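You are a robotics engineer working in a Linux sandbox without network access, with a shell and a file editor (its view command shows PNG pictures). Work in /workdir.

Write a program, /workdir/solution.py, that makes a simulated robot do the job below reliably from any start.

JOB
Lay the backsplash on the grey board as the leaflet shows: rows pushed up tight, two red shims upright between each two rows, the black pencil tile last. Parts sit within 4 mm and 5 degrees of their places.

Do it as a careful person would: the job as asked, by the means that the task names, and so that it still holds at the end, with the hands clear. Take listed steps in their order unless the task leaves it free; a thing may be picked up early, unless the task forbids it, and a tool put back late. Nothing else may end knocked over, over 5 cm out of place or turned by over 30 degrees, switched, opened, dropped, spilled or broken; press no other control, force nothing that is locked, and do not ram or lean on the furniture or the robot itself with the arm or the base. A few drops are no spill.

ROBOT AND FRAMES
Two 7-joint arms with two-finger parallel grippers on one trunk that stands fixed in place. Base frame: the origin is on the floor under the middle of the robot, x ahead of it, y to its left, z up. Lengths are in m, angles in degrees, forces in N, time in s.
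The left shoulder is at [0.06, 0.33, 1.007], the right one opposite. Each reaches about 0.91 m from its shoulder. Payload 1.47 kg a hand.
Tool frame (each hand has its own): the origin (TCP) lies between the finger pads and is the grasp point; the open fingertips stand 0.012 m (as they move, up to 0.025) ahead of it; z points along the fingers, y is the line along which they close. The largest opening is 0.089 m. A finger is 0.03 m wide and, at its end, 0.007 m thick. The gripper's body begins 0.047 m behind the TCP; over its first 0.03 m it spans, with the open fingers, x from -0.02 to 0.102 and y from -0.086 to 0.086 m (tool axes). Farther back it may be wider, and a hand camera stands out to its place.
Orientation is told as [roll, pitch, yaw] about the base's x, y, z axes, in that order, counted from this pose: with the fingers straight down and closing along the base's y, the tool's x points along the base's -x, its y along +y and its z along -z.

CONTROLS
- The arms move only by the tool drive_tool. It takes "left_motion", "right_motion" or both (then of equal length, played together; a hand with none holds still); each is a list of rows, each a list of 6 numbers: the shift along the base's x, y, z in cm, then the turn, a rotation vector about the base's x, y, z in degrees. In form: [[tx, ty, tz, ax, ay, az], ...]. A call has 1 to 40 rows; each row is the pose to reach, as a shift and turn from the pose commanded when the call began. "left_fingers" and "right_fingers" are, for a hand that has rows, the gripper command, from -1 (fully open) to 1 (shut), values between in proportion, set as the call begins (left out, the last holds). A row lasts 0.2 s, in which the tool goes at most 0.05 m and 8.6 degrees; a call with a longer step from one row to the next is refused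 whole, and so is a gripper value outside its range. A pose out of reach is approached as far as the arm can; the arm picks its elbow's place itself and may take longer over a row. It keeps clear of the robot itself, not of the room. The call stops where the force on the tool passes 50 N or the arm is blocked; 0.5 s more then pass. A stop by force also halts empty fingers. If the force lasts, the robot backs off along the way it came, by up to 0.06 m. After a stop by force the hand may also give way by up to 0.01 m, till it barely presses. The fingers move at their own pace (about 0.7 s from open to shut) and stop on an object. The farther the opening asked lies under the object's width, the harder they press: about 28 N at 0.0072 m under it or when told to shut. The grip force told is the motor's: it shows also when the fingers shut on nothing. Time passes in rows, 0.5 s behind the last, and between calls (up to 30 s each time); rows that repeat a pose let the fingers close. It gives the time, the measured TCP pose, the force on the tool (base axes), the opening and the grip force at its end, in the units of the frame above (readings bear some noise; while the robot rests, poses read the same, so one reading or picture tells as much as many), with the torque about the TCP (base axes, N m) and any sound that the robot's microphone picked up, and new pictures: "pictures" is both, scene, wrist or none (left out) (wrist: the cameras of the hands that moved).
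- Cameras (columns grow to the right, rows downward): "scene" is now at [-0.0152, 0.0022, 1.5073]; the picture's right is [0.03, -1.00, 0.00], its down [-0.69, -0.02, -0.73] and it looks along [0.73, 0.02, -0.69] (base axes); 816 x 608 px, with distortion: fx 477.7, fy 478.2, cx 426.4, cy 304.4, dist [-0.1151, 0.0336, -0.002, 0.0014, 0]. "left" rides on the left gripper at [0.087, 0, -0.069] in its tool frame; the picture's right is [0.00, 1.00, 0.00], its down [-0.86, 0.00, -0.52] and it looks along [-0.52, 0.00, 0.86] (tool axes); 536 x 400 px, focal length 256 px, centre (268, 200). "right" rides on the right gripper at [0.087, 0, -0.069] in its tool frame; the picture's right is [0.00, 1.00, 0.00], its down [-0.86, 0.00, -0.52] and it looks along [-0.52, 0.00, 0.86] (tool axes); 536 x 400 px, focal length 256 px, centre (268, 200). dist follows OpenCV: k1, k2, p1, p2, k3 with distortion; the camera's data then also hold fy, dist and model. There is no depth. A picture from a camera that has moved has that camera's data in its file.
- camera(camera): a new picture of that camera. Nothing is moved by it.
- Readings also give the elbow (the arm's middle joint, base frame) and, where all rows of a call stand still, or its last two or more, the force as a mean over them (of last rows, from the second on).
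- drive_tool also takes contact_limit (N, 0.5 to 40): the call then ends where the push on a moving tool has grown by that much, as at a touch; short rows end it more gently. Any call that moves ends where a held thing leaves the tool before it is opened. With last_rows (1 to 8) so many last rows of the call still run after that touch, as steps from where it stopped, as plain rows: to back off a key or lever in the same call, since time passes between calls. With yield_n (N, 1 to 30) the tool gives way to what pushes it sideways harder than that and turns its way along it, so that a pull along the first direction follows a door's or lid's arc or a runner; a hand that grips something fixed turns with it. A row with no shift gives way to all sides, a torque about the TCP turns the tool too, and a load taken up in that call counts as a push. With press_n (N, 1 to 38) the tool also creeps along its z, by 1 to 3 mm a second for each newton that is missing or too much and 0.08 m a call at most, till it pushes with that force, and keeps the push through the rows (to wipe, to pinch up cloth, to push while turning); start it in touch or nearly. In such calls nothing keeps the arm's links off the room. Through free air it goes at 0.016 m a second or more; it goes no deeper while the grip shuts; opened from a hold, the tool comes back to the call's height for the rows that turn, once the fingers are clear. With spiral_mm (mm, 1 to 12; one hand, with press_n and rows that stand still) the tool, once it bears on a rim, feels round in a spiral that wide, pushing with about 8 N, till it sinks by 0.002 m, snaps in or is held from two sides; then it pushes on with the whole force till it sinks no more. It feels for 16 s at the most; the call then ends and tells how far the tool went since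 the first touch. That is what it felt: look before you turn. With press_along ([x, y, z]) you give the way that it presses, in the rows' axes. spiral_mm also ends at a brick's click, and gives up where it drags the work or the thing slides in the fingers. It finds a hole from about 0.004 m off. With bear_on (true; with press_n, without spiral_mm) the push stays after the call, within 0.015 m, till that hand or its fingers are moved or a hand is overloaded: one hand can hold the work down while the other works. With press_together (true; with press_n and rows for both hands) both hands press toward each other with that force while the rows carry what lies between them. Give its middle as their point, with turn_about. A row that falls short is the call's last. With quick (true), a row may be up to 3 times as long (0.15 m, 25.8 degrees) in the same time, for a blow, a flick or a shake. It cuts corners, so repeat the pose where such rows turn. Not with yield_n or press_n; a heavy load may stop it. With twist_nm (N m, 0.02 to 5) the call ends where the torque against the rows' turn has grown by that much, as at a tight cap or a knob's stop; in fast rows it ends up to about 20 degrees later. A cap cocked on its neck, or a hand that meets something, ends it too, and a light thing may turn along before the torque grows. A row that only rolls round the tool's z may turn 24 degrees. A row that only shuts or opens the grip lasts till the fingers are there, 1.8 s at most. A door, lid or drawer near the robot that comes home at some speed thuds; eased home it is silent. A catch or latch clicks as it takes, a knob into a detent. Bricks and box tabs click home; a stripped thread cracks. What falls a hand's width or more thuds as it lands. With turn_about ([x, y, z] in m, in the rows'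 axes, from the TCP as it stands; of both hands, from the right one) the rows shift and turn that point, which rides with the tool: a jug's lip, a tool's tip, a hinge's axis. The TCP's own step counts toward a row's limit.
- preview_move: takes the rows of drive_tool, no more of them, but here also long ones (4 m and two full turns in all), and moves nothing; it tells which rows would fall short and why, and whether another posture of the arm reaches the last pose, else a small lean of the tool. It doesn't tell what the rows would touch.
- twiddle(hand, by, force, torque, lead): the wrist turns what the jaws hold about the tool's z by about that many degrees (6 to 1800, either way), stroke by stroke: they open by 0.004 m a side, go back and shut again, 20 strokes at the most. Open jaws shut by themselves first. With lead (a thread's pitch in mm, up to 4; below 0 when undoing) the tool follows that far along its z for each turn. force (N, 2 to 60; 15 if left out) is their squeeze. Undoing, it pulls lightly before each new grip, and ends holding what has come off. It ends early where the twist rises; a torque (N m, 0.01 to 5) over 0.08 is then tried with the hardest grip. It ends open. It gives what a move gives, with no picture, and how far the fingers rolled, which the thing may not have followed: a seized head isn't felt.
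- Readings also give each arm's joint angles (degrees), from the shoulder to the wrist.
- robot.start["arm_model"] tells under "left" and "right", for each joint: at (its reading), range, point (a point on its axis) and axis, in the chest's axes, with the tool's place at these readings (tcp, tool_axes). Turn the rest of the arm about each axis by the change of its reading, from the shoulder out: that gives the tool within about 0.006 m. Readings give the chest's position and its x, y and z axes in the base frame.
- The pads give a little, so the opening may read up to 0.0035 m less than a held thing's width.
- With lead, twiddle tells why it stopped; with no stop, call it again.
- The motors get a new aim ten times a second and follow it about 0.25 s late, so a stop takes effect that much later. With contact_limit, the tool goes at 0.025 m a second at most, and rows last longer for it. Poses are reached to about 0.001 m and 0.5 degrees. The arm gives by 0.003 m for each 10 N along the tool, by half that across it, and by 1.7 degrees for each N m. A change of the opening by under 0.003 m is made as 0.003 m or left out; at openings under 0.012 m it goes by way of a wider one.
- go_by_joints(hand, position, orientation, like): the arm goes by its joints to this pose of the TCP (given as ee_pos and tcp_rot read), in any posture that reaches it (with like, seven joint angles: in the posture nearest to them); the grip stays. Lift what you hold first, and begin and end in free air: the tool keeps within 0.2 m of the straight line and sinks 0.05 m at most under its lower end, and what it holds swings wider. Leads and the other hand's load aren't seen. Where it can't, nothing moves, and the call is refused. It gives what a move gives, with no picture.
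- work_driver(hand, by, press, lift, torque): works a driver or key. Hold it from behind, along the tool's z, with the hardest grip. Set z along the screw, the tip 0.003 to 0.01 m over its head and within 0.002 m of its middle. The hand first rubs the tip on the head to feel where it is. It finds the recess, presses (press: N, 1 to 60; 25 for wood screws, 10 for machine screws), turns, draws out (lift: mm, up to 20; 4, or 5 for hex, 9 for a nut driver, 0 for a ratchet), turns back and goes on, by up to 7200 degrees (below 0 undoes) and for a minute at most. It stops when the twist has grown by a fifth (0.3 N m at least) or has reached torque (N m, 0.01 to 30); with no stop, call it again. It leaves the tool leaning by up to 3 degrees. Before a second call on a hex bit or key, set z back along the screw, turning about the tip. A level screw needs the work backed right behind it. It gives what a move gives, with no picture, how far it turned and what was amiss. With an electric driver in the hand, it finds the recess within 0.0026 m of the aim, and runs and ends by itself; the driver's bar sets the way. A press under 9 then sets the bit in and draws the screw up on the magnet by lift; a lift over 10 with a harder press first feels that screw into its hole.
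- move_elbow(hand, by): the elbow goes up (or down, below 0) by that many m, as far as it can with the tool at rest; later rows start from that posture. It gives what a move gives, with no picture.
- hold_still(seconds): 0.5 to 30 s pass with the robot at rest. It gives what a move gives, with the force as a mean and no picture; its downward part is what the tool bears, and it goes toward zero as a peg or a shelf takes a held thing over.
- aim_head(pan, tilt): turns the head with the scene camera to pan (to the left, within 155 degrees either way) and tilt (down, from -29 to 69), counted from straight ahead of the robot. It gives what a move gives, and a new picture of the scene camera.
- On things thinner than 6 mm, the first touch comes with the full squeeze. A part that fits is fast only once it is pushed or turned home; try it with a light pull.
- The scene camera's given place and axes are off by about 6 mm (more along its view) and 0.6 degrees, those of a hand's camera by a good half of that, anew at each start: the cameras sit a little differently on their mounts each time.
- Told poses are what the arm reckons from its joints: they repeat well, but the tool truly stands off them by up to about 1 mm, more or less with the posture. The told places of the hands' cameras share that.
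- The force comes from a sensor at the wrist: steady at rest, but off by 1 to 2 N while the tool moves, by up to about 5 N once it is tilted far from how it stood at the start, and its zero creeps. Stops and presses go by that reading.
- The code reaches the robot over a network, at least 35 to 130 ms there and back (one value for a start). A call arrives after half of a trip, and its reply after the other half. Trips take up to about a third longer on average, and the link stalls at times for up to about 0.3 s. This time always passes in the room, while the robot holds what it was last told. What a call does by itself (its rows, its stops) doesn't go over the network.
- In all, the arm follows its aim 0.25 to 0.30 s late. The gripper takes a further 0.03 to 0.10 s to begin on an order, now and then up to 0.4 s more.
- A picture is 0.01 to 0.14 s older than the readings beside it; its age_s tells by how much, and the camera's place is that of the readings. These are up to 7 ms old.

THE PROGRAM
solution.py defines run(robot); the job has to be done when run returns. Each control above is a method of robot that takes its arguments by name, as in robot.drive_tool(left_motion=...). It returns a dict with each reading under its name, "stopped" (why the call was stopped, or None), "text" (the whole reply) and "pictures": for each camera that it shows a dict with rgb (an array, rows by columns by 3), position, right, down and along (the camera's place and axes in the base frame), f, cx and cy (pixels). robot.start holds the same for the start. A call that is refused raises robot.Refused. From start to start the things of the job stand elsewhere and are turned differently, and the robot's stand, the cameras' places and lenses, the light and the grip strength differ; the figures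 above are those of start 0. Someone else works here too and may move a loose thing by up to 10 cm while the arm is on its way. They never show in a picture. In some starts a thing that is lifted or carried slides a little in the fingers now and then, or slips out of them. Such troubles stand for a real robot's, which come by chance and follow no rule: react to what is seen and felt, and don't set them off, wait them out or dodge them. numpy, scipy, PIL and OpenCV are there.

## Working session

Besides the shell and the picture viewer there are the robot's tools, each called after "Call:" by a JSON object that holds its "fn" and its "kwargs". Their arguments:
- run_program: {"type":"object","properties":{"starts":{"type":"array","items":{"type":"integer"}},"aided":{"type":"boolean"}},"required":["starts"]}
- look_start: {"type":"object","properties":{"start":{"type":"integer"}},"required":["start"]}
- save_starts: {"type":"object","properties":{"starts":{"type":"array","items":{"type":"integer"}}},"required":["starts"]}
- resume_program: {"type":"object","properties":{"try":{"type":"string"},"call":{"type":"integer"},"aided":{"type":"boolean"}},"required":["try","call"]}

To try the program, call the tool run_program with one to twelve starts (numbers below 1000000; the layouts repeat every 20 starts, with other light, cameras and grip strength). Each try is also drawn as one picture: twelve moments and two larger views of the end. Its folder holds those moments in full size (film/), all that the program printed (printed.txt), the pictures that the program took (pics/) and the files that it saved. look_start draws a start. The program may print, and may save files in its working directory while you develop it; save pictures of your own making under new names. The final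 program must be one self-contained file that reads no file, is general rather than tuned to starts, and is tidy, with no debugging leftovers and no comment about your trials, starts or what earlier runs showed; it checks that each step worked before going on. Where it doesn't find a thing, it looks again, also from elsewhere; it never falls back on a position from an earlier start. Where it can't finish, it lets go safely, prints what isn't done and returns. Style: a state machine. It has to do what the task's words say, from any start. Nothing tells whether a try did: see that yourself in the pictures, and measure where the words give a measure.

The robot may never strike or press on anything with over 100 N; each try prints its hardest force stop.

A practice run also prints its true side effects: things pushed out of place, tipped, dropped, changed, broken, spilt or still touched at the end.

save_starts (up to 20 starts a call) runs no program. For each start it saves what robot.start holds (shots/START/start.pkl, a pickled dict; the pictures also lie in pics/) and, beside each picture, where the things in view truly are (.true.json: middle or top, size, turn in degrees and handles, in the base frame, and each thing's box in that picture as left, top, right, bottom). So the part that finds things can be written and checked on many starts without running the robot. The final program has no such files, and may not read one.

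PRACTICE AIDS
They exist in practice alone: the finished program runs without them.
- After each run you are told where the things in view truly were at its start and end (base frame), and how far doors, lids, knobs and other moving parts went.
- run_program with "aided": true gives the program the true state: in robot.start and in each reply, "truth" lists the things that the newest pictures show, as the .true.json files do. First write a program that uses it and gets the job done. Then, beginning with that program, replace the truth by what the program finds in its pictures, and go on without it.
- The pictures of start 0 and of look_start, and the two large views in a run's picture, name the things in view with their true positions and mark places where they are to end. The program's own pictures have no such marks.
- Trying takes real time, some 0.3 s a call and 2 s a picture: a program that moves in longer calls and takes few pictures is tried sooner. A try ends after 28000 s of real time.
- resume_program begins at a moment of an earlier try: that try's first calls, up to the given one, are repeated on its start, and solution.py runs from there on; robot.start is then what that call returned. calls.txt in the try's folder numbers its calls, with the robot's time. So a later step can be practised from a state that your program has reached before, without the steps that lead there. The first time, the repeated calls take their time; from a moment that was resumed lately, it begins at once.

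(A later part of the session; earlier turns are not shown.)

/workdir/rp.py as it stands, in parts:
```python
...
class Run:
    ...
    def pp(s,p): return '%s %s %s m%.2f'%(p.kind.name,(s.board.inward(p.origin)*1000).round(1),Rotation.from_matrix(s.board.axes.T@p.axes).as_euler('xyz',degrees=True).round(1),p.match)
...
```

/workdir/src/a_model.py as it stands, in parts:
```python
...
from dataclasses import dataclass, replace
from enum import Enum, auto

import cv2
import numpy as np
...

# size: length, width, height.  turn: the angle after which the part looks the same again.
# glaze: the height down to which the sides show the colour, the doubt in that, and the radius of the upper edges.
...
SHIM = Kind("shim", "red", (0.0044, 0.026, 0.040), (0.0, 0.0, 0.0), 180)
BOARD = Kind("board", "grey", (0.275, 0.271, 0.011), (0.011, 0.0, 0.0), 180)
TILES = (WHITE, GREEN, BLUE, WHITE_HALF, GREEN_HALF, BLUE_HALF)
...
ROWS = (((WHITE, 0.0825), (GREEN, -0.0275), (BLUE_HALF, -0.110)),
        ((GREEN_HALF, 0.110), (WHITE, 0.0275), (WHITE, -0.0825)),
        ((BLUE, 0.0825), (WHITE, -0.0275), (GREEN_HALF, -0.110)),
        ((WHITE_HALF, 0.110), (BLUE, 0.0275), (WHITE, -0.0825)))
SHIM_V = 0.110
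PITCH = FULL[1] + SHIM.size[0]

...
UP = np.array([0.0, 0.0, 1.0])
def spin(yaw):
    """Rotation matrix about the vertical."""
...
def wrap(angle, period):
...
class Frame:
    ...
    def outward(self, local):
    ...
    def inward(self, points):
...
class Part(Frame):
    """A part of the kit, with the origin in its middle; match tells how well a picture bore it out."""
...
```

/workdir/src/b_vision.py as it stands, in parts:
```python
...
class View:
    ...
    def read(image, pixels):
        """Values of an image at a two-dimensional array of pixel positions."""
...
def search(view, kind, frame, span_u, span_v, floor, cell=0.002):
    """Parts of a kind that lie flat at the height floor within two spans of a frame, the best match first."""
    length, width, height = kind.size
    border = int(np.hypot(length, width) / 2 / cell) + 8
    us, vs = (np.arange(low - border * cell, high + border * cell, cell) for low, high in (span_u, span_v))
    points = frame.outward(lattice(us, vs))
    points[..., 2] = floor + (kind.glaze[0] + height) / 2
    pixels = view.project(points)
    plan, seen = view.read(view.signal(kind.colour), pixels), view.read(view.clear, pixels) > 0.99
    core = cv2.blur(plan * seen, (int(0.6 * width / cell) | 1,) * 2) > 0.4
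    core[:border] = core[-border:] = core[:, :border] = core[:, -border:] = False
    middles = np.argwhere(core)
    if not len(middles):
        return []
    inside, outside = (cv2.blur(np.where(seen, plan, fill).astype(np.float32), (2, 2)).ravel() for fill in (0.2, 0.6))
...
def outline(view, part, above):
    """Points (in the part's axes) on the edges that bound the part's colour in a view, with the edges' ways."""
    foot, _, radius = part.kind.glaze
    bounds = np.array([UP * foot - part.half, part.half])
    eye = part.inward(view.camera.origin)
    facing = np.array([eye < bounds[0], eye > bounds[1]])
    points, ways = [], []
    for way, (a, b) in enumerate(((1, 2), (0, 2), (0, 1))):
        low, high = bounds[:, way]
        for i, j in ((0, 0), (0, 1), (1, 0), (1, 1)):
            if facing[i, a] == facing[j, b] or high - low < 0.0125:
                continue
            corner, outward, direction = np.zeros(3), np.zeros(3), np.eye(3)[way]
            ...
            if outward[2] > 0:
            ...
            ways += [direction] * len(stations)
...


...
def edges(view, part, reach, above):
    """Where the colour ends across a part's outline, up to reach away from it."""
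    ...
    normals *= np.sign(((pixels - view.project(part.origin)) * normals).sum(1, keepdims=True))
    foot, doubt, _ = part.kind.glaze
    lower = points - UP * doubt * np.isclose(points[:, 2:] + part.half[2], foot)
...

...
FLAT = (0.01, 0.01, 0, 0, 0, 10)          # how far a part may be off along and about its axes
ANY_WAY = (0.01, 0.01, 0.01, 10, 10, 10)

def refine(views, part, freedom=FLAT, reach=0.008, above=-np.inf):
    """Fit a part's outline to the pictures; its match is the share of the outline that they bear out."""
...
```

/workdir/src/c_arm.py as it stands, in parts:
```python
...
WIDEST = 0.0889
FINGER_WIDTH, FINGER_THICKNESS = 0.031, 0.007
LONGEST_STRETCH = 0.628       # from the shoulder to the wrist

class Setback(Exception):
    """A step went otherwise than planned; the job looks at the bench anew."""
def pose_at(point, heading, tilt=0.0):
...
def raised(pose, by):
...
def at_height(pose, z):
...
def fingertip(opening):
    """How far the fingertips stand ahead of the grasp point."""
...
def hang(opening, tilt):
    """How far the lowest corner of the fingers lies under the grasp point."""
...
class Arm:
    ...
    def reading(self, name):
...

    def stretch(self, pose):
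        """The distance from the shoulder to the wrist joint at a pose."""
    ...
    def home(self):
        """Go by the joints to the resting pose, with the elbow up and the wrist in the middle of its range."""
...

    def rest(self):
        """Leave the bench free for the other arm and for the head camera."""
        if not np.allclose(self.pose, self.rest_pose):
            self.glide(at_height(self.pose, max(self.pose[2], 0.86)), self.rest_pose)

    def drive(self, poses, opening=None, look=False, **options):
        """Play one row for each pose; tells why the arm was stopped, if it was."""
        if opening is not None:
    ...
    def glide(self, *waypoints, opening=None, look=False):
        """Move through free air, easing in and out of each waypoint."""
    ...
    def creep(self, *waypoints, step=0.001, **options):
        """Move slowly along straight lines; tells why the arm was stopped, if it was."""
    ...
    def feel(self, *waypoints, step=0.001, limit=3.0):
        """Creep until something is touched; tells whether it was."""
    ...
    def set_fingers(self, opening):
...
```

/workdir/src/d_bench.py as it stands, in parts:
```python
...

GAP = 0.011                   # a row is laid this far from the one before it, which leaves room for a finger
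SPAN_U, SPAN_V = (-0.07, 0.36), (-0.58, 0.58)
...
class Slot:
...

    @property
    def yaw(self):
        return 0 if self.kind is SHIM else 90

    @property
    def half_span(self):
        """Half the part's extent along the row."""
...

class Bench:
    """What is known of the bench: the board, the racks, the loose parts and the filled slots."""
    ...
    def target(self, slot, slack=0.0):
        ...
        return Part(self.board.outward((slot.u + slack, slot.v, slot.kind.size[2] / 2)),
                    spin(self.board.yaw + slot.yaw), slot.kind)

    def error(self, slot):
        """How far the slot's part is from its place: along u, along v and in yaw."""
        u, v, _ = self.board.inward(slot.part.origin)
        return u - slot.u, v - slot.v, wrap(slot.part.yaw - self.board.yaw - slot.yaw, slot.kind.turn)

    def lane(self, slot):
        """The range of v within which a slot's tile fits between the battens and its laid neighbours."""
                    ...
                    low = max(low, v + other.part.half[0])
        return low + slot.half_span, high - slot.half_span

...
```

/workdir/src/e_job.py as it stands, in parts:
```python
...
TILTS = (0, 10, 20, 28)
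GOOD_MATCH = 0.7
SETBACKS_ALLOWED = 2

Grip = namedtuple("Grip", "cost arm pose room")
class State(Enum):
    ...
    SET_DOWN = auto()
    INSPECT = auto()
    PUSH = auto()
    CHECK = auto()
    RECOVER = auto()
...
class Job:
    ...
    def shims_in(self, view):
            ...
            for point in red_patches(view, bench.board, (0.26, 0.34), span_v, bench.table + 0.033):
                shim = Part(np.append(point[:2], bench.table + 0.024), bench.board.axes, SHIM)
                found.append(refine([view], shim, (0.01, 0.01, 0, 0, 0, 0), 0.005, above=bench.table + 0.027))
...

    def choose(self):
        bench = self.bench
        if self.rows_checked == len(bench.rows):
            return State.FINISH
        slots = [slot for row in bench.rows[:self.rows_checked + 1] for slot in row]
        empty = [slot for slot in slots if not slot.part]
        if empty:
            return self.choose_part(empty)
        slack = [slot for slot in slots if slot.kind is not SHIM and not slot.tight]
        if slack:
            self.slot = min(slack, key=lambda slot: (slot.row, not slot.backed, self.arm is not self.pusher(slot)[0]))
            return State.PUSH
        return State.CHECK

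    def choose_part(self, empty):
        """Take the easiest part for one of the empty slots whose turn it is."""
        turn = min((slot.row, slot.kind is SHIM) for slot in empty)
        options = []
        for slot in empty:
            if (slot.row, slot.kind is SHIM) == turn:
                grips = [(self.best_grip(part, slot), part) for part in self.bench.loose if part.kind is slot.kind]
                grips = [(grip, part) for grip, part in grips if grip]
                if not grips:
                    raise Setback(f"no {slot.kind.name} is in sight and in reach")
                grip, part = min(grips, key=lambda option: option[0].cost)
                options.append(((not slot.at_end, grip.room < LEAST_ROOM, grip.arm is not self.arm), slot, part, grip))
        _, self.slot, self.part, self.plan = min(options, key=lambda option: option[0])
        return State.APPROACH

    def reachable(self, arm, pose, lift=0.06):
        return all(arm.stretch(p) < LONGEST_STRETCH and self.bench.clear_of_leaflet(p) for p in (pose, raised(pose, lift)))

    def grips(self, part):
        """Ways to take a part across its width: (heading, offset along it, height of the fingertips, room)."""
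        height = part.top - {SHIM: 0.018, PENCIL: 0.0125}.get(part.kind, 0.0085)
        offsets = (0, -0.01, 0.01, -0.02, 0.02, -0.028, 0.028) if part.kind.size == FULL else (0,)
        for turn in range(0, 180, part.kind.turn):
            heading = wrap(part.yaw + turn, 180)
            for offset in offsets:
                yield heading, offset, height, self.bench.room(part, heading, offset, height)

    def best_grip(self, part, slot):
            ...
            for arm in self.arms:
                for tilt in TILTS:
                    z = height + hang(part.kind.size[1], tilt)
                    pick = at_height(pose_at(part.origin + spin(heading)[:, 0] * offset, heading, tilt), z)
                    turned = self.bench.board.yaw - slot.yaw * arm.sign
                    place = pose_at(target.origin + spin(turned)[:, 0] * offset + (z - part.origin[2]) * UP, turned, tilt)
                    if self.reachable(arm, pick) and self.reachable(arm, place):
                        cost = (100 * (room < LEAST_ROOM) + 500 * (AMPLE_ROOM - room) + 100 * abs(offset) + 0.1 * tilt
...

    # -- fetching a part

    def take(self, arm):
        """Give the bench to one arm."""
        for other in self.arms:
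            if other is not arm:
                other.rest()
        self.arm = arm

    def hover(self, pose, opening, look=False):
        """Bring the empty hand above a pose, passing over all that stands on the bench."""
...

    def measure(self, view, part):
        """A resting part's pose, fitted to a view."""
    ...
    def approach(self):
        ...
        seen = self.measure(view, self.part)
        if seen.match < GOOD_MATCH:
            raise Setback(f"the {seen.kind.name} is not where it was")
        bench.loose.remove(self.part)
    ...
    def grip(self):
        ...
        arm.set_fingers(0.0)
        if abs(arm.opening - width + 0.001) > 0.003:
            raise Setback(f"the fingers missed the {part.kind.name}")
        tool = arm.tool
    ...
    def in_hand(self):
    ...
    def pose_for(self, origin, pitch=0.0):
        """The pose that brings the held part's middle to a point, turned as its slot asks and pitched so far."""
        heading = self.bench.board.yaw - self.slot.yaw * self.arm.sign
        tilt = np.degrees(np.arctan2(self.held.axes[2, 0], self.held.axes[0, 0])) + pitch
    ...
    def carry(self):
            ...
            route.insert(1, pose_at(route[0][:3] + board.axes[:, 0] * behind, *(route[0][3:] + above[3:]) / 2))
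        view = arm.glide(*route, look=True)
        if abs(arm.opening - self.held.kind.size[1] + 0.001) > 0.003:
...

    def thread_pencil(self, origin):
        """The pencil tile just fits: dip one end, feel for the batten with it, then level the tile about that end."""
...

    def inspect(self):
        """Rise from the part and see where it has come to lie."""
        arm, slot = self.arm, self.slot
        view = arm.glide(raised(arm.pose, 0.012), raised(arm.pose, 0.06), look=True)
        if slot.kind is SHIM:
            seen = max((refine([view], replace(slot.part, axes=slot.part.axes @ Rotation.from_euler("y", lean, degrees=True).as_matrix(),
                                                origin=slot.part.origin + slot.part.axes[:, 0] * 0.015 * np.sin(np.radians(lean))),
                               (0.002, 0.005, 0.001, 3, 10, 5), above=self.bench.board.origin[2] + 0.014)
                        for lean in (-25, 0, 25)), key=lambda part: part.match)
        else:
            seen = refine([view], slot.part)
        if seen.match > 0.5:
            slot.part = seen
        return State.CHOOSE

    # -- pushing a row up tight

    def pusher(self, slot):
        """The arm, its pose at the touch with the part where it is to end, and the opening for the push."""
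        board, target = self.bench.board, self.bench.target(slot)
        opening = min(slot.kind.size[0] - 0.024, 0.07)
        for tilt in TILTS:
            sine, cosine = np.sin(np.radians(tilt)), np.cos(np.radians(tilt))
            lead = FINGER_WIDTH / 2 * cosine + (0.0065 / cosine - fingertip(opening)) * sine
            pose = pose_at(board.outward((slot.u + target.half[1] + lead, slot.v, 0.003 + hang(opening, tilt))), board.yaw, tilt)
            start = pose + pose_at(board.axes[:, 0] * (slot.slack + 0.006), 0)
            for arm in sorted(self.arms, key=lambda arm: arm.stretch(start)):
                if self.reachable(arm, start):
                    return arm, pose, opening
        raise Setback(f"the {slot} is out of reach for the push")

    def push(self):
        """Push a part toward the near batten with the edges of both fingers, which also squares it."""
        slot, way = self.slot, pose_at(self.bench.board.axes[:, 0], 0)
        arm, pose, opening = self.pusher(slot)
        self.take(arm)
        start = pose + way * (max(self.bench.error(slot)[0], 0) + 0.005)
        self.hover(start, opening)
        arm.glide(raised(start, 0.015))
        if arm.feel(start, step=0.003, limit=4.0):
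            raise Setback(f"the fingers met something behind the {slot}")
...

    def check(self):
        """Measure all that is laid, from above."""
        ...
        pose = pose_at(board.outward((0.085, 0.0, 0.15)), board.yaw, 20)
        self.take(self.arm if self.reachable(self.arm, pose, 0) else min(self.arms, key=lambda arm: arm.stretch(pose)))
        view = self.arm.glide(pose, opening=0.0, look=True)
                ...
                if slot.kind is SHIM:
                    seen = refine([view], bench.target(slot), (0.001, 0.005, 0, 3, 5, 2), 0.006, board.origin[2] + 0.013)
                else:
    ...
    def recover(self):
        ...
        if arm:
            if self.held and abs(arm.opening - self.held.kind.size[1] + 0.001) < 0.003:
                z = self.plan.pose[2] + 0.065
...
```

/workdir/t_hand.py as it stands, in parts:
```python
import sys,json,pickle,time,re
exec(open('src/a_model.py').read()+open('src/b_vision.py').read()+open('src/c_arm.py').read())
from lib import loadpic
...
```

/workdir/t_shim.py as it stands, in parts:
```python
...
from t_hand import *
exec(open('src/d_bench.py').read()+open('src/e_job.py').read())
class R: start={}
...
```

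```bash
cd /workdir && python3 - <<'E'
import re
def sub(f,a,b,n=1):
    s=open(f).read(); assert s.count(a)>=1,(f,a); open(f,'w').write(s.replace(a,b) if n==0 else s.replace(a,b,n))
A,B,C,D,J='src/a_model.py','src/b_vision.py','src/c_arm.py','src/d_bench.py','src/e_job.py'
s=open(A).read()
i=s.index('# size: length'); j=s.index('BOARD = Kind')
s=s[:i]+'''# How a part's colour shows: the height down to which the sides have it, the doubt in that height, the radius of the
# upper edges, and the width of the bare rim around it.
Glaze = namedtuple("Glaze", "foot doubt radius rim")
# size: length, width, height.  turn: the angle after which the part looks the same again.
Kind = namedtuple("Kind", "name colour size glaze turn")

FULL, HALF = (0.105, 0.050, 0.010), (0.050, 0.050, 0.010)
GLAZES = {"white": Glaze(0.008, 0.003, 0.0025, 0.0),
          "green": Glaze(0.0055, 0.003, 0.0025, 0.0),
          "blue": Glaze(0.0055, 0.003, 0.0025, 0.0)}
WHITE, GREEN, BLUE = (Kind(f"{c} tile", c, FULL, glaze, 180) for c, glaze in GLAZES.items())
WHITE_HALF, GREEN_HALF, BLUE_HALF = (Kind(f"{c} half tile", c, HALF, glaze, 90) for c, glaze in GLAZES.items())
PENCIL = Kind("pencil tile", "black", (0.269, 0.016, 0.016), Glaze(0.004, 0.004, 0.006, 0.001), 180)
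SHIM = Kind("shim", "red", (0.026, 0.0044, 0.040), Glaze(0.0, 0.0, 0.0, 0.0), 180)
'''+s[j:]
s=s.replace('(0.011, 0.0, 0.0), 180)','Glaze(0.011, 0.0, 0.0, 0.0), 180)').replace('PITCH = FULL[1] + SHIM.size[0]','JOINT = SHIM.size[1]\nPITCH = FULL[1] + JOINT')
open(A,'w').write(s)
sub(B,'kind.glaze[0]','kind.glaze.foot')
sub(B,'''    foot, _, radius = part.kind.glaze
    bounds = np.array([UP * foot - part.half, part.half])''','''    foot, _, radius, rim = part.kind.glaze
    half = part.half - (rim, rim, 0)
    bounds = np.array([UP * foot - half, half])''')
sub(B,'foot, doubt, _ = part.kind.glaze','foot, doubt, *_ = part.kind.glaze')
sub(C,'LONGEST_STRETCH = 0.628       # from the shoulder to the wrist','EASY_STRETCH, LONGEST_STRETCH = 0.615, 0.651          # from the shoulder to the wrist')
sub(C,'''    def rest(self):
        """Leave the bench free for the other arm and for the head camera."""
        if not np.allclose(self.pose, self.rest_pose):
            self.glide(at_height(self.pose, max(self.pose[2], 0.86)), self.rest_pose)
''','''    def rest(self):
        """Leave the bench free for the other arm and for the head camera, and undo a twisted posture."""
        if not np.allclose(self.pose, self.rest_pose):
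            self.glide(at_height(self.pose, max(self.pose[2], 0.85)), self.rest_pose)
            if self.twist > 45:
                self.home()
''')
sub(C,'''    def stretch(self, pose):''','''    @property
    def twist(self):
        """How far the upper arm is turned about its length; this drifts as the arm picks its elbow's place."""
        return abs(self.reading("joint angles")[2])

    def stretch(self, pose):''')
s=open(D).read()
i=s.index('GAP = 0.011'); j=s.index('class Bench:')
s=s[:i]+'''FINGER_GAP = 0.011            # a row is laid this far from the one before it, which leaves room for a finger
SHIM_PLAY = 0.0026            # a shim goes into a gap this much wider than itself, where it cannot topple
SPAN_U, SPAN_V = (-0.07, 0.36), (-0.58, 0.58)
LEAST_ROOM, AMPLE_ROOM = FINGER_THICKNESS + 0.0035, FINGER_THICKNESS + 0.011


@dataclass(eq=False)
class Slot:
    """A part's place in the pattern.  The part is first set down slack farther from the near batten."""
    kind: Kind
    row: int
    u: float
    v: float
    slack: float
    part: Part = None
    pushed_to: float = None

    @property
    def at_end(self):
        return abs(self.v) + self.kind.size[0] / 2 > SHIM_V

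    @property
    def backed(self):
        """Whether something stops the part when it is pushed: the batten, a shim or, for the pencil, the last row."""
        return self.row == 0 or self.at_end

    def __str__(self):
        return f"{self.kind.name} of row {self.row + 1} at {self.v * 1000:+.0f} mm"


def pattern():
    """The slots row by row, in the order of the work; the pencil tile makes a row of its own."""
    rows = []
    for row, tiles in enumerate(ROWS):
        near = row * PITCH
        slots = [Slot(kind, row, near + FULL[1] / 2, v, FINGER_GAP - JOINT * (row > 0)) for kind, v in tiles]
        if row:
            slots += [Slot(SHIM, row, near - JOINT / 2, v, SHIM_PLAY / 2) for v in (SHIM_V, -SHIM_V)]
        rows.append(slots)
    far = len(ROWS) * PITCH - JOINT
    return rows + [[Slot(PENCIL, len(ROWS), far + PENCIL.size[1] / 2, 0.0, FINGER_GAP)]]


'''+s[j:]
s=s.replace('spin(self.board.yaw + slot.yaw)','spin(self.board.yaw + 90)').replace('self.board.yaw - slot.yaw, slot.kind.turn','self.board.yaw - 90, slot.kind.turn')
s=s.replace('return low + slot.half_span, high - slot.half_span','return low + slot.kind.size[0] / 2, high - slot.kind.size[0] / 2')
s=s.replace('''    def lane(self, slot):''','''    def aim(self, slot):
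        """How far short of its place a tile is to be pushed for now: it leaves a gap until its shim is in."""
        waiting = any(other.kind is SHIM and not other.part and abs(other.v - slot.v) < slot.kind.size[0] / 2
                      for other in self.rows[slot.row])
        return SHIM_PLAY if waiting else 0.0

    def lane(self, slot):''')
open(D,'w').write(s)

s=open(J).read()
def between(a,b,new):
    global s
    i=s.index(a); j=s.index(b,i); s=s[:i]+new+s[j:]
s=s.replace('bench.table + 0.024), bench.board.axes, SHIM)','bench.table + 0.024), spin(bench.board.yaw + 90), SHIM)')
s=s.replace('    INSPECT = auto()\n','    INSPECT = auto()\n    CENTRE = auto()\n')
between('    def choose(self):','    # -- fetching a part','''    def choose(self):
        """Within a row: lay the tiles, narrow the gap, set the shims, push the tiles up tight, and check it all."""
        bench = self.bench
        if self.rows_checked == len(bench.rows):
            return State.FINISH
        for row in bench.rows[:self.rows_checked + 1]:
            tiles = [slot for slot in row if slot.kind is not SHIM]
            if not all(slot.part for slot in tiles):
                return self.choose_part([slot for slot in tiles if not slot.part])
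            due = [slot for slot in tiles if slot.pushed_to != bench.aim(slot)]
            ends = [slot for slot in due if slot.backed]
            shims = [slot for slot in row if not slot.part]
            if shims and not ends:
                return self.choose_part(shims)
            if due:
                self.slot = min(ends or due, key=lambda slot: self.pusher(slot)[0] is not self.arm)
                return State.PUSH
        return State.CHECK

    def choose_part(self, empty):
        """Take the easiest part for one of some empty slots, those at the ends of the row first."""
        options = []
        for slot in empty:
            grips = [(self.best_grip(part, slot), part) for part in self.bench.loose if part.kind is slot.kind]
            grips = [(grip, part) for grip, part in grips if grip]
            if not grips:
                raise Setback(f"no {slot.kind.name} is in sight and in reach")
            grip, part = min(grips, key=lambda option: option[0].cost)
            options.append(((not slot.at_end, grip.room < LEAST_ROOM, grip.arm is not self.arm), slot, part, grip))
        _, self.slot, self.part, self.plan = min(options, key=lambda option: option[0])
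        return State.APPROACH

    def strain(self, arm, *poses):
        """How awkward some poses are for an arm; infinite if one is out of reach or too near the leaflet."""
        stretch = max(arm.stretch(raised(pose, 0.04)) for pose in poses)
        if stretch > LONGEST_STRETCH or not all(map(self.bench.clear_of_leaflet, poses)):
            return np.inf
        return 0.1 * poses[0][4] + 100 * max(0.0, stretch - EASY_STRETCH)

    def easiest(self, poses, arms):
        """The arm and the pose that go together with the least strain."""
        arm, pose = min(((arm, pose) for arm in arms for pose in poses),
                        key=lambda option: self.strain(*option) + option[0].stretch(option[1]))
        if self.strain(arm, pose) == np.inf:
            raise Setback("a place is out of reach")
        return arm, pose

    def grips(self, part):
        """Ways to take a part across its width: (point, way of the sides, height of the fingertips, room)."""
        height = part.top - {SHIM: 0.018, PENCIL: 0.0125}.get(part.kind, 0.0085)
        offsets = (0, -0.01, 0.01, -0.02, 0.02, -0.028, 0.028) if part.kind.size == FULL else (0,)
        for way in part.yaw + np.arange(0, 180, part.kind.turn):
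            for offset in offsets:
                yield part.origin + spin(way)[:, 0] * offset, way, height, self.bench.room(part, way, offset, height)

    def best_grip(self, part, slot):
        """The best way for either arm to take a part such that it also reaches the slot, or None."""
        board, target, options = self.bench.board, self.bench.target(slot, slot.slack), []
        for (point, way, height, room), arm, tilt in product(self.grips(part), self.arms, TILTS):
            heading, turned = wrap(way + 20 * arm.sign, 180) - 20 * arm.sign, board.yaw - 90 * arm.sign
            pick = at_height(pose_at(point, heading, tilt), height + hang(part.kind.size[1], tilt))
            place = pose_at(target.origin + spin(turned - heading) @ (pick[:3] - part.origin), turned, tilt)
            cost = (self.strain(arm, pick, place) + 100 * (room < LEAST_ROOM) + 500 * (AMPLE_ROOM - room)
                    + 100 * np.linalg.norm(point - part.origin) + 0.02 * abs(heading)
                    + 10 * np.linalg.norm(part.origin - target.origin)
                    + 20 * max(0.0, -arm.sign * board.inward(part.origin)[1]))
            if cost < np.inf:
                options.append(Grip(cost, arm, pick, room))
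        return min(options, key=lambda grip: grip.cost, default=None)

''')
between('    def take(self, arm):','    def hover(','''    def take(self, arm):
        """Give the bench to one arm."""
        for other in self.arms:
            if other is not arm or other.twist > 100:
                other.rest()
        self.arm = arm

''')
between('    def measure(self','        if seen.match < GOOD_MATCH:\n            raise Setback(f"the {seen.kind.name} is not where','''    def facing(self, shim):
        """The pose in which the fingers stand at a shim's two edges and the camera sees its face."""
        poses = [at_height(pose_at(shim.origin, self.bench.board.yaw, tilt), shim.top - 0.018 + hang(0.04, tilt))
                 for tilt in TILTS]
        return self.easiest(poses, [self.arm])[1]

    def approach(self):
        """Look at the chosen part from close by, for it may have been moved since it was last seen."""
        bench, arm, part = self.bench, self.plan.arm, self.part
        self.take(arm)
        if part.kind is SHIM:
            view = self.hover(self.facing(part), 0.056, look=True)
            seen = refine([view], part, (0.01, 0.01, 0, 0, 0, 0), above=part.top - 0.018)
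        else:
            view = self.hover(self.plan.pose, min(part.kind.size[1] + 0.03, WIDEST), look=True)
            seen = refine([view], part)
''')
s=s.replace('''        for tilt in TILTS:
            lead = fingertip(0) * np.sin(np.radians(tilt)) - FINGER_WIDTH / 2 * np.cos(np.radians(tilt)) * (tilt > 0)
            pose = at_height(pose_at(part.origin - spin(heading)[:, 0] * lead, heading, tilt), part.top + hang(0, tilt))
            if self.reachable(arm, pose):
                break
''','''        poses = []
        for tilt in TILTS:
            lead = fingertip(0) * np.sin(np.radians(tilt)) - FINGER_WIDTH / 2 * np.cos(np.radians(tilt)) * (tilt > 0)
            pose = pose_at(part.origin - spin(heading)[:, 0] * lead, heading, tilt)
            poses.append(at_height(pose, part.top + hang(0, tilt)))
        _, pose = self.easiest(poses, [arm])
''')
s=s.replace('''        if abs(arm.opening - width + 0.001) > 0.003:
            raise Setback(f"the fingers missed''','''        if not arm.holds(width):
            raise Setback(f"the fingers missed''')
s=s.replace('self.bench.board.yaw - self.slot.yaw * self.arm.sign','self.bench.board.yaw - 90 * self.arm.sign')
between('        view = arm.glide(*route, look=True)','    def thread_pencil','''        view = arm.glide(*route, look=self.slot.kind is not SHIM)
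        if not arm.holds(self.held.kind.size[1]):
            raise Setback(f"the {self.held.kind.name} left the fingers")
        if view:
            part, tool = self.in_hand(), arm.tool
            seen = max((refine([view], replace(part, origin=part.outward((slide, 0, 0))), IN_FINGERS, 0.01)
                        for slide in (0, -0.015, 0.015)), key=lambda fit: fit.match - np.linalg.norm(fit.origin - part.origin))
            if seen.match > 0.6 and np.linalg.norm(seen.origin - part.origin) > 0.002:
                self.held = Part(tool.inward(seen.origin) * (1, 0, 1), tool.axes.T @ seen.axes, seen.kind)
        return State.SET_DOWN

    def set_down(self):
        """Lower the part between its neighbours until it rests on the board, and let go of it."""
        arm, slot = self.arm, self.slot
        origin = self.bench.target(slot, slot.slack).origin
        pose = self.thread_pencil(origin) if slot.kind is PENCIL else self.enter(origin)
        if not arm.feel(raised(pose, 0.002), raised(pose, -0.008)):
            raise Setback(f"the {slot.kind.name} did not come to rest")
        slot.part, slot.pushed_to = self.bench.target(slot, slot.slack), None
        arm.set_fingers(0.026 if slot.kind is SHIM else arm.opening + 0.0045)
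        self.held = None
        return State.INSPECT

    def enter(self, origin):
        """Bring a tile or a shim to just above the board, shifting it a little wherever it meets a neighbour."""
        arm, slot, axes = self.arm, self.slot, self.bench.board.axes
        low, high = self.bench.lane(slot)
        entry, pose = (self.pose_for(origin + axes[:, 1] * (np.clip(slot.v, low + margin, high - margin) - slot.v))
                       for margin in np.minimum((0.004, 0.0008), (high - low) / 2))
        arm.glide(at_height(entry, arm.pose[2]))
        for nudge in SHIM_NUDGES if slot.kind is SHIM else TILE_NUDGES:
            shift = pose_at(axes[:, :2] @ nudge, 0)
            arm.glide(at_height(arm.pose, entry[2] + 0.015), raised(entry + shift, 0.015))
            if not arm.feel(raised(entry + shift, 0.003), step=0.0015):
                if not np.allclose(entry, pose) and arm.feel(raised(pose + shift, 0.003)):
                    return at_height(arm.pose + (entry - pose) * 0.3, pose[2])
                return pose + shift
        raise Setback(f"the {slot.kind.name} does not go into its place")

''')
between('    def inspect(self):','    def check(self):','''    def inspect(self):
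        """Rise from the part and see where it has come to lie."""
        arm, slot = self.arm, self.slot
        view = arm.glide(raised(arm.pose, 0.012), raised(arm.pose, 0.045 if slot.kind is SHIM else 0.06), look=True)
        if slot.kind is SHIM:
            views = [view, self.hover(self.facing(slot.part), 0.056, look=True)]
            foot = slot.part.outward((0, 0, 0.005 - slot.part.half[2]))
            leans = [slot.part.axes @ Rotation.from_euler("x", lean, degrees=True).as_matrix() for lean in (0, -18, 18)]
            seen = max((refine(views, Part(foot + axes[:, 2] * (slot.part.half[2] - 0.005), axes, SHIM),
                               (0.008, 0.002, 0, 6, 0, 2), above=self.bench.board.origin[2] + 0.014)
                        for axes in leans), key=lambda fit: fit.match)
        else:
            seen = refine([view], slot.part)
        if seen.match > 0.5:
            slot.part = seen
        return State.CENTRE if slot.kind is SHIM and abs(self.bench.error(slot)[1]) > 0.0015 else State.CHOOSE

    def centre(self):
        """Bring a standing shim to its place along the joint by closing the fingers loosely on its edges."""
        arm, slot = self.arm, self.slot
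        target, off = self.bench.target(slot, slot.slack), self.bench.error(slot)[1]
        pose = self.facing(target)
        start = pose + pose_at(self.bench.board.axes[:, 1] * off, 0)
        self.hover(start, 0.046)
        if arm.feel(start, step=0.003):
            raise Setback(f"the fingers met the {slot}")
        arm.set_fingers(SHIM.size[0] + 0.002)
        arm.creep(pose, pose)
        arm.set_fingers(0.046)
        arm.glide(raised(pose, 0.05))
        slot.part = target
        return State.CHOOSE

    # -- pushing a row up tight

    def pusher(self, slot):
        """The arm, its pose at the touch with the part in its place, and the opening for the push."""
        board, poses = self.bench.board, []
        opening = min(slot.kind.size[0] - 0.024, 0.07)
        for tilt in TILTS:
            sine, cosine = np.sin(np.radians(tilt)), np.cos(np.radians(tilt))
            lead = 0.0145 * cosine + (0.0055 / cosine - fingertip(opening)) * sine
            u = slot.u + slot.kind.size[1] / 2 + lead + slot.slack + 0.005
            poses.append(pose_at(board.outward((u, slot.v, 0.003 + hang(opening, tilt))), board.yaw, tilt))
        arm, start = self.easiest(poses, self.arms)
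        return arm, start - pose_at(board.axes[:, 0] * (slot.slack + 0.005), 0), opening

    def push(self):
        """Push a part toward the near batten with the edges of both fingers, which also squares it."""
        slot, way, aim = self.slot, pose_at(self.bench.board.axes[:, 0], 0), self.bench.aim(self.slot)
        arm, pose, opening = self.pusher(slot)
        self.take(arm)
        start = pose + way * (max(self.bench.error(slot)[0], 0) + 0.005)
        self.hover(start, opening)
        arm.glide(raised(start, 0.015))
        if arm.feel(start, step=0.003, limit=4.0):
            raise Setback(f"the fingers met something behind the {slot}")
        if slot.backed and not aim:
            arm.feel(pose - way * 0.004, pose - way * 0.004, step=0.0007, limit=5.0)
        else:
            arm.feel(pose + way * aim, pose + way * aim, pose + way * aim, step=0.0007, limit=4.0)
        left = (arm.tool.origin - pose[:3]) @ way[:3]
        slot.part, slot.pushed_to = self.bench.target(slot, max(left, 0)), aim
        arm.glide(arm.pose + way * 0.004, raised(arm.pose + way * 0.004, 0.052))
        return State.CHOOSE

''')
s=s.replace("self.arm if self.reachable(self.arm, pose, 0) else","self.arm if self.strain(self.arm, pose) < 3 else")
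s=s.replace("(0.001, 0.005, 0, 3, 5, 2), 0.006","(0.005, 0.001, 0, 5, 3, 2), 0.006")
s=s.replace("if self.held and abs(arm.opening - self.held.kind.size[1] + 0.001) < 0.003:","if self.held and arm.holds(self.held.kind.size[1]):")
s=s.replace('''GOOD_MATCH = 0.7
SETBACKS_ALLOWED = 2''','''SHIM_NUDGES = ((0, 0), (0.0015, 0), (-0.0015, 0), (0.003, 0), (-0.003, 0))
TILE_NUDGES = ((0, 0), (0.003, 0), (0, 0.003), (0, -0.003), (0.003, 0.005), (0.003, -0.005))
GOOD_MATCH = 0.7
SETBACKS_ALLOWED = 5''')
open(J,'w').write(s)
sub(C,'''    def stretch(self, pose):''','''    def holds(self, width):
        """Whether the shut fingers have stopped on a thing of this width."""
        return abs(self.opening - width + 0.0005) < 0.0025

    def stretch(self, pose):''')
sub(A,'from enum import Enum, auto\n','from enum import Enum, auto\nfrom itertools import product\n')
sub(B,'ANY_WAY = ','IN_FINGERS = (0.01, 0.001, 0.003, 0.5, 5, 1)\nANY_WAY = ')
E
grep -n "reachable\|slot.yaw\|half_span\|\.tight\|[^_]GAP" src/*.py; ./build.sh; python3 - <<'E'
import os; os.chdir('/workdir')
exec(open('rp.py').read().split("if __name__")[0])
R=Run('9')
for f in R.fits:
    if f['kind']=='pencil tile' or (f['kind'].startswith('white') and f['state'] in('carry','inspect')):
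        n=f['views'][0]; q=refine([R.view(n)],R.part(f),f['freedom'],f['reach'],f['above']); T=R.rec['views'][n]['truth']; s=''
        t=min(T,key=lambda t:np.linalg.norm(t['centre']-q.origin))
        if np.linalg.norm(t['centre']-q.origin)<0.02: s='err %s'%(((q.origin-t['centre'])*1000).round(1))
        if f['state']!='survey': print(n,f['state'],R.pp(q),s)
E
```

```text
1248 solution.py
19 approach pencil tile [  97.8 -228.5   -3. ] [ 0.   0.  -8.7] m0.91 
35 carry white tile [36.5 82.1 58.3] [ -0.1   0.9 -90. ] m0.99 err [ 0.1 -0.1  1.3]
41 inspect white tile [36.8 83.8  5. ] [ 0.  0. 90.] m1.00 err [0.4 1.6 0. ]
43 approach pencil tile [ 100.2 -229.2   -3. ] [ 0.   0.  -8.2] m1.00 
85 carry white tile [ 86.9 -81.1  57.9] [  0.4  -0.5 -90.1] m0.96 err [0.9 1.7 0.9]
91 inspect white tile [ 87.1 -79.7   5. ] [ 0.   0.  89.3] m1.00 err [0.  2.2 0. ]
96 carry white tile [86.3 26.5 57.8] [ -0.2   0.6 -89.7] m0.90 err [ 1.1 -0.6  1.8]
102 inspect white tile [86.8 29.9  5. ] [ 0.   0.  90.1] m1.00 err [0.5 1.8 0. ]
153 approach pencil tile [  93.6 -229.1   -3. ] [ 0.   0.  -8.1] m1.00 
169 carry white tile [140.8 -26.4  57.6] [ -0.3  -1.1 -90. ] m0.87 err [0.6 0.6 1.6]
174 inspect white tile [141.2 -27.8   5. ] [ 0.   0.  90.1] m1.00 err [0.  1.2 0. ]
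186 approach pencil tile [  95.2 -229.6   -3. ] [ 0.   0.  -8.6] m1.00 
219 carry white half tile [194.5 111.7  57.5] [  0.1   0.3 -90. ] m1.00 err [0.  1.8 0.5]
225 inspect white half tile [196.2 108.6   5. ] [ 0.   0.  89.9] m1.00 err [0.8 1.7 0. ]
237 carry white tile [196.1 -82.9  57.7] [  0.4   1.2 -90.1] m0.90 err [ 0.1 -0.8  0.7]
243 inspect white tile [195.5 -81.1   5. ] [ 0.   0.  89.9] m1.00 err [0.5 2.  0. ]
256 approach pencil tile [  93.7 -228.1   -3. ] [ 0.   0.  -8.4] m1.00 
296 approach pencil tile [  99.4 -229.7   -3. ] [ 0.   0.  -8.3] m1.00 
301 approach pencil tile [  99.8 -229.6   -3. ] [ 0.   0.  -8.3] m1.00 
306 approach pencil tile [  99.4 -229.7   -3. ] [ 0.   0.  -8.3] m1.00 
```

Call:
{"fn": "run_program", "kwargs": {"starts": [0,7,19], "aided": true}}

```text
start 0: the program ran to its end; ended at 1081 s after 423 calls; force stops 0; side effects: bs liner is still touched; picture: runs/011_start0/film.png
truly, at the start (base frame, m): white tile middle [0.477, 0.164, 0.745], turned -4.0 degrees; green tile middle [0.502, -0.344, 0.745], turned -3.0 degrees; blue half tile middle [0.616, -0.365, 0.745], turned -2.0 degrees; green half tile middle [0.595, 0.346, 0.745], turned -178.0 degrees; white tile middle [0.662, 0.254, 0.745], turned 9.0 degrees; white tile middle [0.477, 0.384, 0.745], turned 13.0 degrees; tile shim middle [0.765, 0.312, 0.764], turned -90.0 degrees; tile shim middle [0.765, -0.268, 0.764], turned -90.0 degrees; blue tile middle [0.629, -0.457, 0.745], turned 1.0 degrees; white tile middle [0.472, 0.301, 0.745], turned 7.0 degrees; green half tile middle [0.699, -0.303, 0.745], turned -120.0 degrees; tile shim middle [0.765, 0.25, 0.764], turned -90.0 degrees; tile shim middle [0.765, -0.33, 0.764], turned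 -90.0 degrees; white half tile middle [0.672, 0.342, 0.745], turned -2.0 degrees; blue tile middle [0.49, -0.454, 0.745], turned 10.0 degrees; white tile middle [0.632, 0.142, 0.745], turned 3.0 degrees
truly, at the end (base frame, m): white tile middle [0.495, 0.043, 0.756], turned -90.0 degrees; green tile middle [0.495, -0.069, 0.756], turned 90.0 degrees; blue half tile middle [0.495, -0.149, 0.756], turned 90.0 degrees; green half tile middle [0.549, 0.07, 0.756], turned 90.0 degrees; white tile middle [0.549, -0.123, 0.756], turned -90.0 degrees; white tile middle [0.602, -0.066, 0.756], turned -90.0 degrees; tile shim middle [0.522, 0.069, 0.771], turned -90.0 degrees; tile shim middle [0.522, -0.15, 0.771], turned -90.0 degrees; blue tile middle [0.603, 0.041, 0.756], turned 90.0 degrees; white tile middle [0.548, -0.011, 0.756], turned -90.0 degrees; green half tile middle [0.603, -0.15, 0.756], turned 0.0 degrees; tile shim middle [0.576, 0.07, 0.771], turned -90.0 degrees; tile shim middle [0.576, -0.151, 0.771], turned -90.0 degrees; white half tile middle [0.658, 0.068, 0.756], turned -90.0 degrees; blue tile middle [0.657, -0.011, 0.756], turned 90.0 degrees; white tile middle [0.657, -0.123, 0.756], turned -89.0 degrees
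  at call 357
Setback in SET_DOWN: the pencil tile did not find the batten
  at call 370
Setback in SET_DOWN: the pencil tile did not find the batten
  at call 383
Setback in SET_DOWN: the pencil tile did not find the batten
  at call 396
Setback in SET_DOWN: the pencil tile did not find the batten
  at call 409
Setback in SET_DOWN: the pencil tile did not find the batten
  at call 422
Setback in SET_DOWN: the pencil tile did not find the batten
Not done: pencil tile of row 5 at +0 mm
calls 423 t 1081.1 setbacks 6
board [ 0.4695 -0.0405  0.7509] 0.15

start 7: the program ran to its end; ended at 958 s after 382 calls; force stops 0; side effects: none; picture: runs/011_start7/film.png
truly, at the start (base frame, m): white tile middle [0.434, 0.222, 0.745], turned -4.0 degrees; green tile middle [0.446, -0.262, 0.745], turned 24.0 degrees; blue half tile middle [0.554, -0.255, 0.745], turned 29.0 degrees; green half tile middle [0.553, 0.393, 0.745], turned 16.0 degrees; white tile middle [0.593, 0.314, 0.745], turned 0.0 degrees; white tile middle [0.441, 0.394, 0.745], turned -2.0 degrees; tile shim middle [0.715, 0.362, 0.764], turned -90.0 degrees; tile shim middle [0.715, -0.218, 0.764], turned -90.0 degrees; blue tile middle [0.618, -0.402, 0.745], turned 20.0 degrees; white tile middle [0.465, 0.322, 0.745], turned 0.0 degrees; green half tile middle [0.632, -0.263, 0.745], turned -7.0 degrees; tile shim middle [0.715, 0.3, 0.764], turned -90.0 degrees; tile shim middle [0.715, -0.28, 0.764], turned -90.0 degrees; white half tile middle [0.654, 0.385, 0.745], turned -14.0 degrees; blue tile middle [0.461, -0.367, 0.745], turned 7.0 degrees; white tile middle [0.594, 0.218, 0.745], turned -25.0 degrees
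truly, at the end (base frame, m): white tile middle [0.445, 0.092, 0.756], turned -90.0 degrees; green tile middle [0.445, -0.018, 0.756], turned 90.0 degrees; blue half tile middle [0.445, -0.1, 0.756], turned 90.0 degrees; green half tile middle [0.499, 0.12, 0.756], turned -90.0 degrees; white tile middle [0.554, -0.018, 0.756], turned -90.0 degrees; white tile middle [0.608, -0.073, 0.756], turned -90.0 degrees; tile shim middle [0.581, 0.119, 0.771], turned -90.0 degrees; tile shim middle [0.472, -0.1, 0.771], turned -90.0 degrees; blue tile middle [0.609, 0.038, 0.756], turned 90.0 degrees; white tile middle [0.5, 0.037, 0.756], turned -90.0 degrees; green half tile middle [0.553, -0.1, 0.756], turned 90.0 degrees; tile shim middle [0.526, 0.119, 0.771], turned -90.0 degrees; tile shim middle [0.526, -0.1, 0.771], turned -90.0 degrees; white half tile middle [0.608, 0.12, 0.756], turned -90.0 degrees; blue tile middle [0.554, 0.092, 0.756], turned 90.0 degrees; white tile middle [0.499, -0.073, 0.756], turned -90.0 degrees
  at call 346
Setback in GRIP: the fingers met something beside the pencil tile
  at call 353
Setback in GRIP: the fingers met something beside the pencil tile
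  at call 360
Setback in GRIP: the fingers met something beside the pencil tile
  at call 367
Setback in GRIP: the fingers met something beside the pencil tile
  at call 374
Setback in GRIP: the fingers met something beside the pencil tile
  at call 381
Setback in GRIP: the fingers met something beside the pencil tile
Not done: pencil tile of row 5 at +0 mm
calls 382 t 957.9 setbacks 6
board [0.4212 0.0092 0.7512] 0.14

start 19: the program ran to its end; ended at 1062 s after 421 calls; force stops 0; side effects: bs liner is still touched; picture: runs/011_start19/film.png
truly, at the start (base frame, m): white tile middle [0.471, 0.163, 0.745], turned 1.0 degrees; green tile middle [0.507, -0.302, 0.745], turned -10.0 degrees; blue half tile middle [0.616, -0.311, 0.745], turned 6.0 degrees; green half tile middle [0.619, 0.369, 0.745], turned 2.0 degrees; white tile middle [0.625, 0.252, 0.745], turned -4.0 degrees; white tile middle [0.5, 0.375, 0.745], turned 16.0 degrees; tile shim middle [0.765, 0.312, 0.764], turned -90.0 degrees; tile shim middle [0.765, -0.268, 0.764], turned -90.0 degrees; blue tile middle [0.661, -0.423, 0.745], turned 12.0 degrees; white tile middle [0.482, 0.273, 0.745], turned 13.0 degrees; green half tile middle [0.696, -0.324, 0.745], turned 21.0 degrees; tile shim middle [0.765, 0.25, 0.764], turned -90.0 degrees; tile shim middle [0.765, -0.33, 0.764], turned -90.0 degrees; white half tile middle [0.685, 0.381, 0.745], turned 0.0 degrees; blue tile middle [0.513, -0.455, 0.745], turned 11.0 degrees; white tile middle [0.613, 0.143, 0.745], turned -4.0 degrees
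truly, at the end (base frame, m): white tile middle [0.495, 0.043, 0.756], turned -90.0 degrees; green tile middle [0.495, -0.069, 0.756], turned 90.0 degrees; blue half tile middle [0.495, -0.15, 0.756], turned 90.0 degrees; green half tile middle [0.549, 0.07, 0.756], turned -90.0 degrees; white tile middle [0.549, -0.123, 0.756], turned -90.0 degrees; white tile middle [0.603, -0.069, 0.756], turned -90.0 degrees; tile shim middle [0.576, 0.069, 0.771], turned -90.0 degrees; tile shim middle [0.576, -0.151, 0.771], turned -90.0 degrees; blue tile middle [0.603, 0.043, 0.756], turned 90.0 degrees; white tile middle [0.548, -0.011, 0.756], turned -90.0 degrees; green half tile middle [0.603, -0.15, 0.756], turned 91.0 degrees; tile shim middle [0.522, 0.069, 0.771], turned -90.0 degrees; tile shim middle [0.522, -0.151, 0.771], turned -90.0 degrees; white half tile middle [0.658, 0.069, 0.756], turned -90.0 degrees; blue tile middle [0.657, -0.011, 0.756], turned 91.0 degrees; white tile middle [0.657, -0.122, 0.756], turned -89.0 degrees
  at call 355
Setback in SET_DOWN: the pencil tile did not find the batten
  at call 368
Setback in SET_DOWN: the pencil tile did not find the batten
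  at call 381
Setback in SET_DOWN: the pencil tile did not find the batten
  at call 394
Setback in SET_DOWN: the pencil tile did not find the batten
  at call 407
Setback in SET_DOWN: the pencil tile did not find the batten
  at call 420
Setback in SET_DOWN: the pencil tile did not find the batten
Not done: pencil tile of row 5 at +0 mm
calls 421 t 1061.7 setbacks 6
board [ 0.4695 -0.0399  0.751 ] 0.25
```

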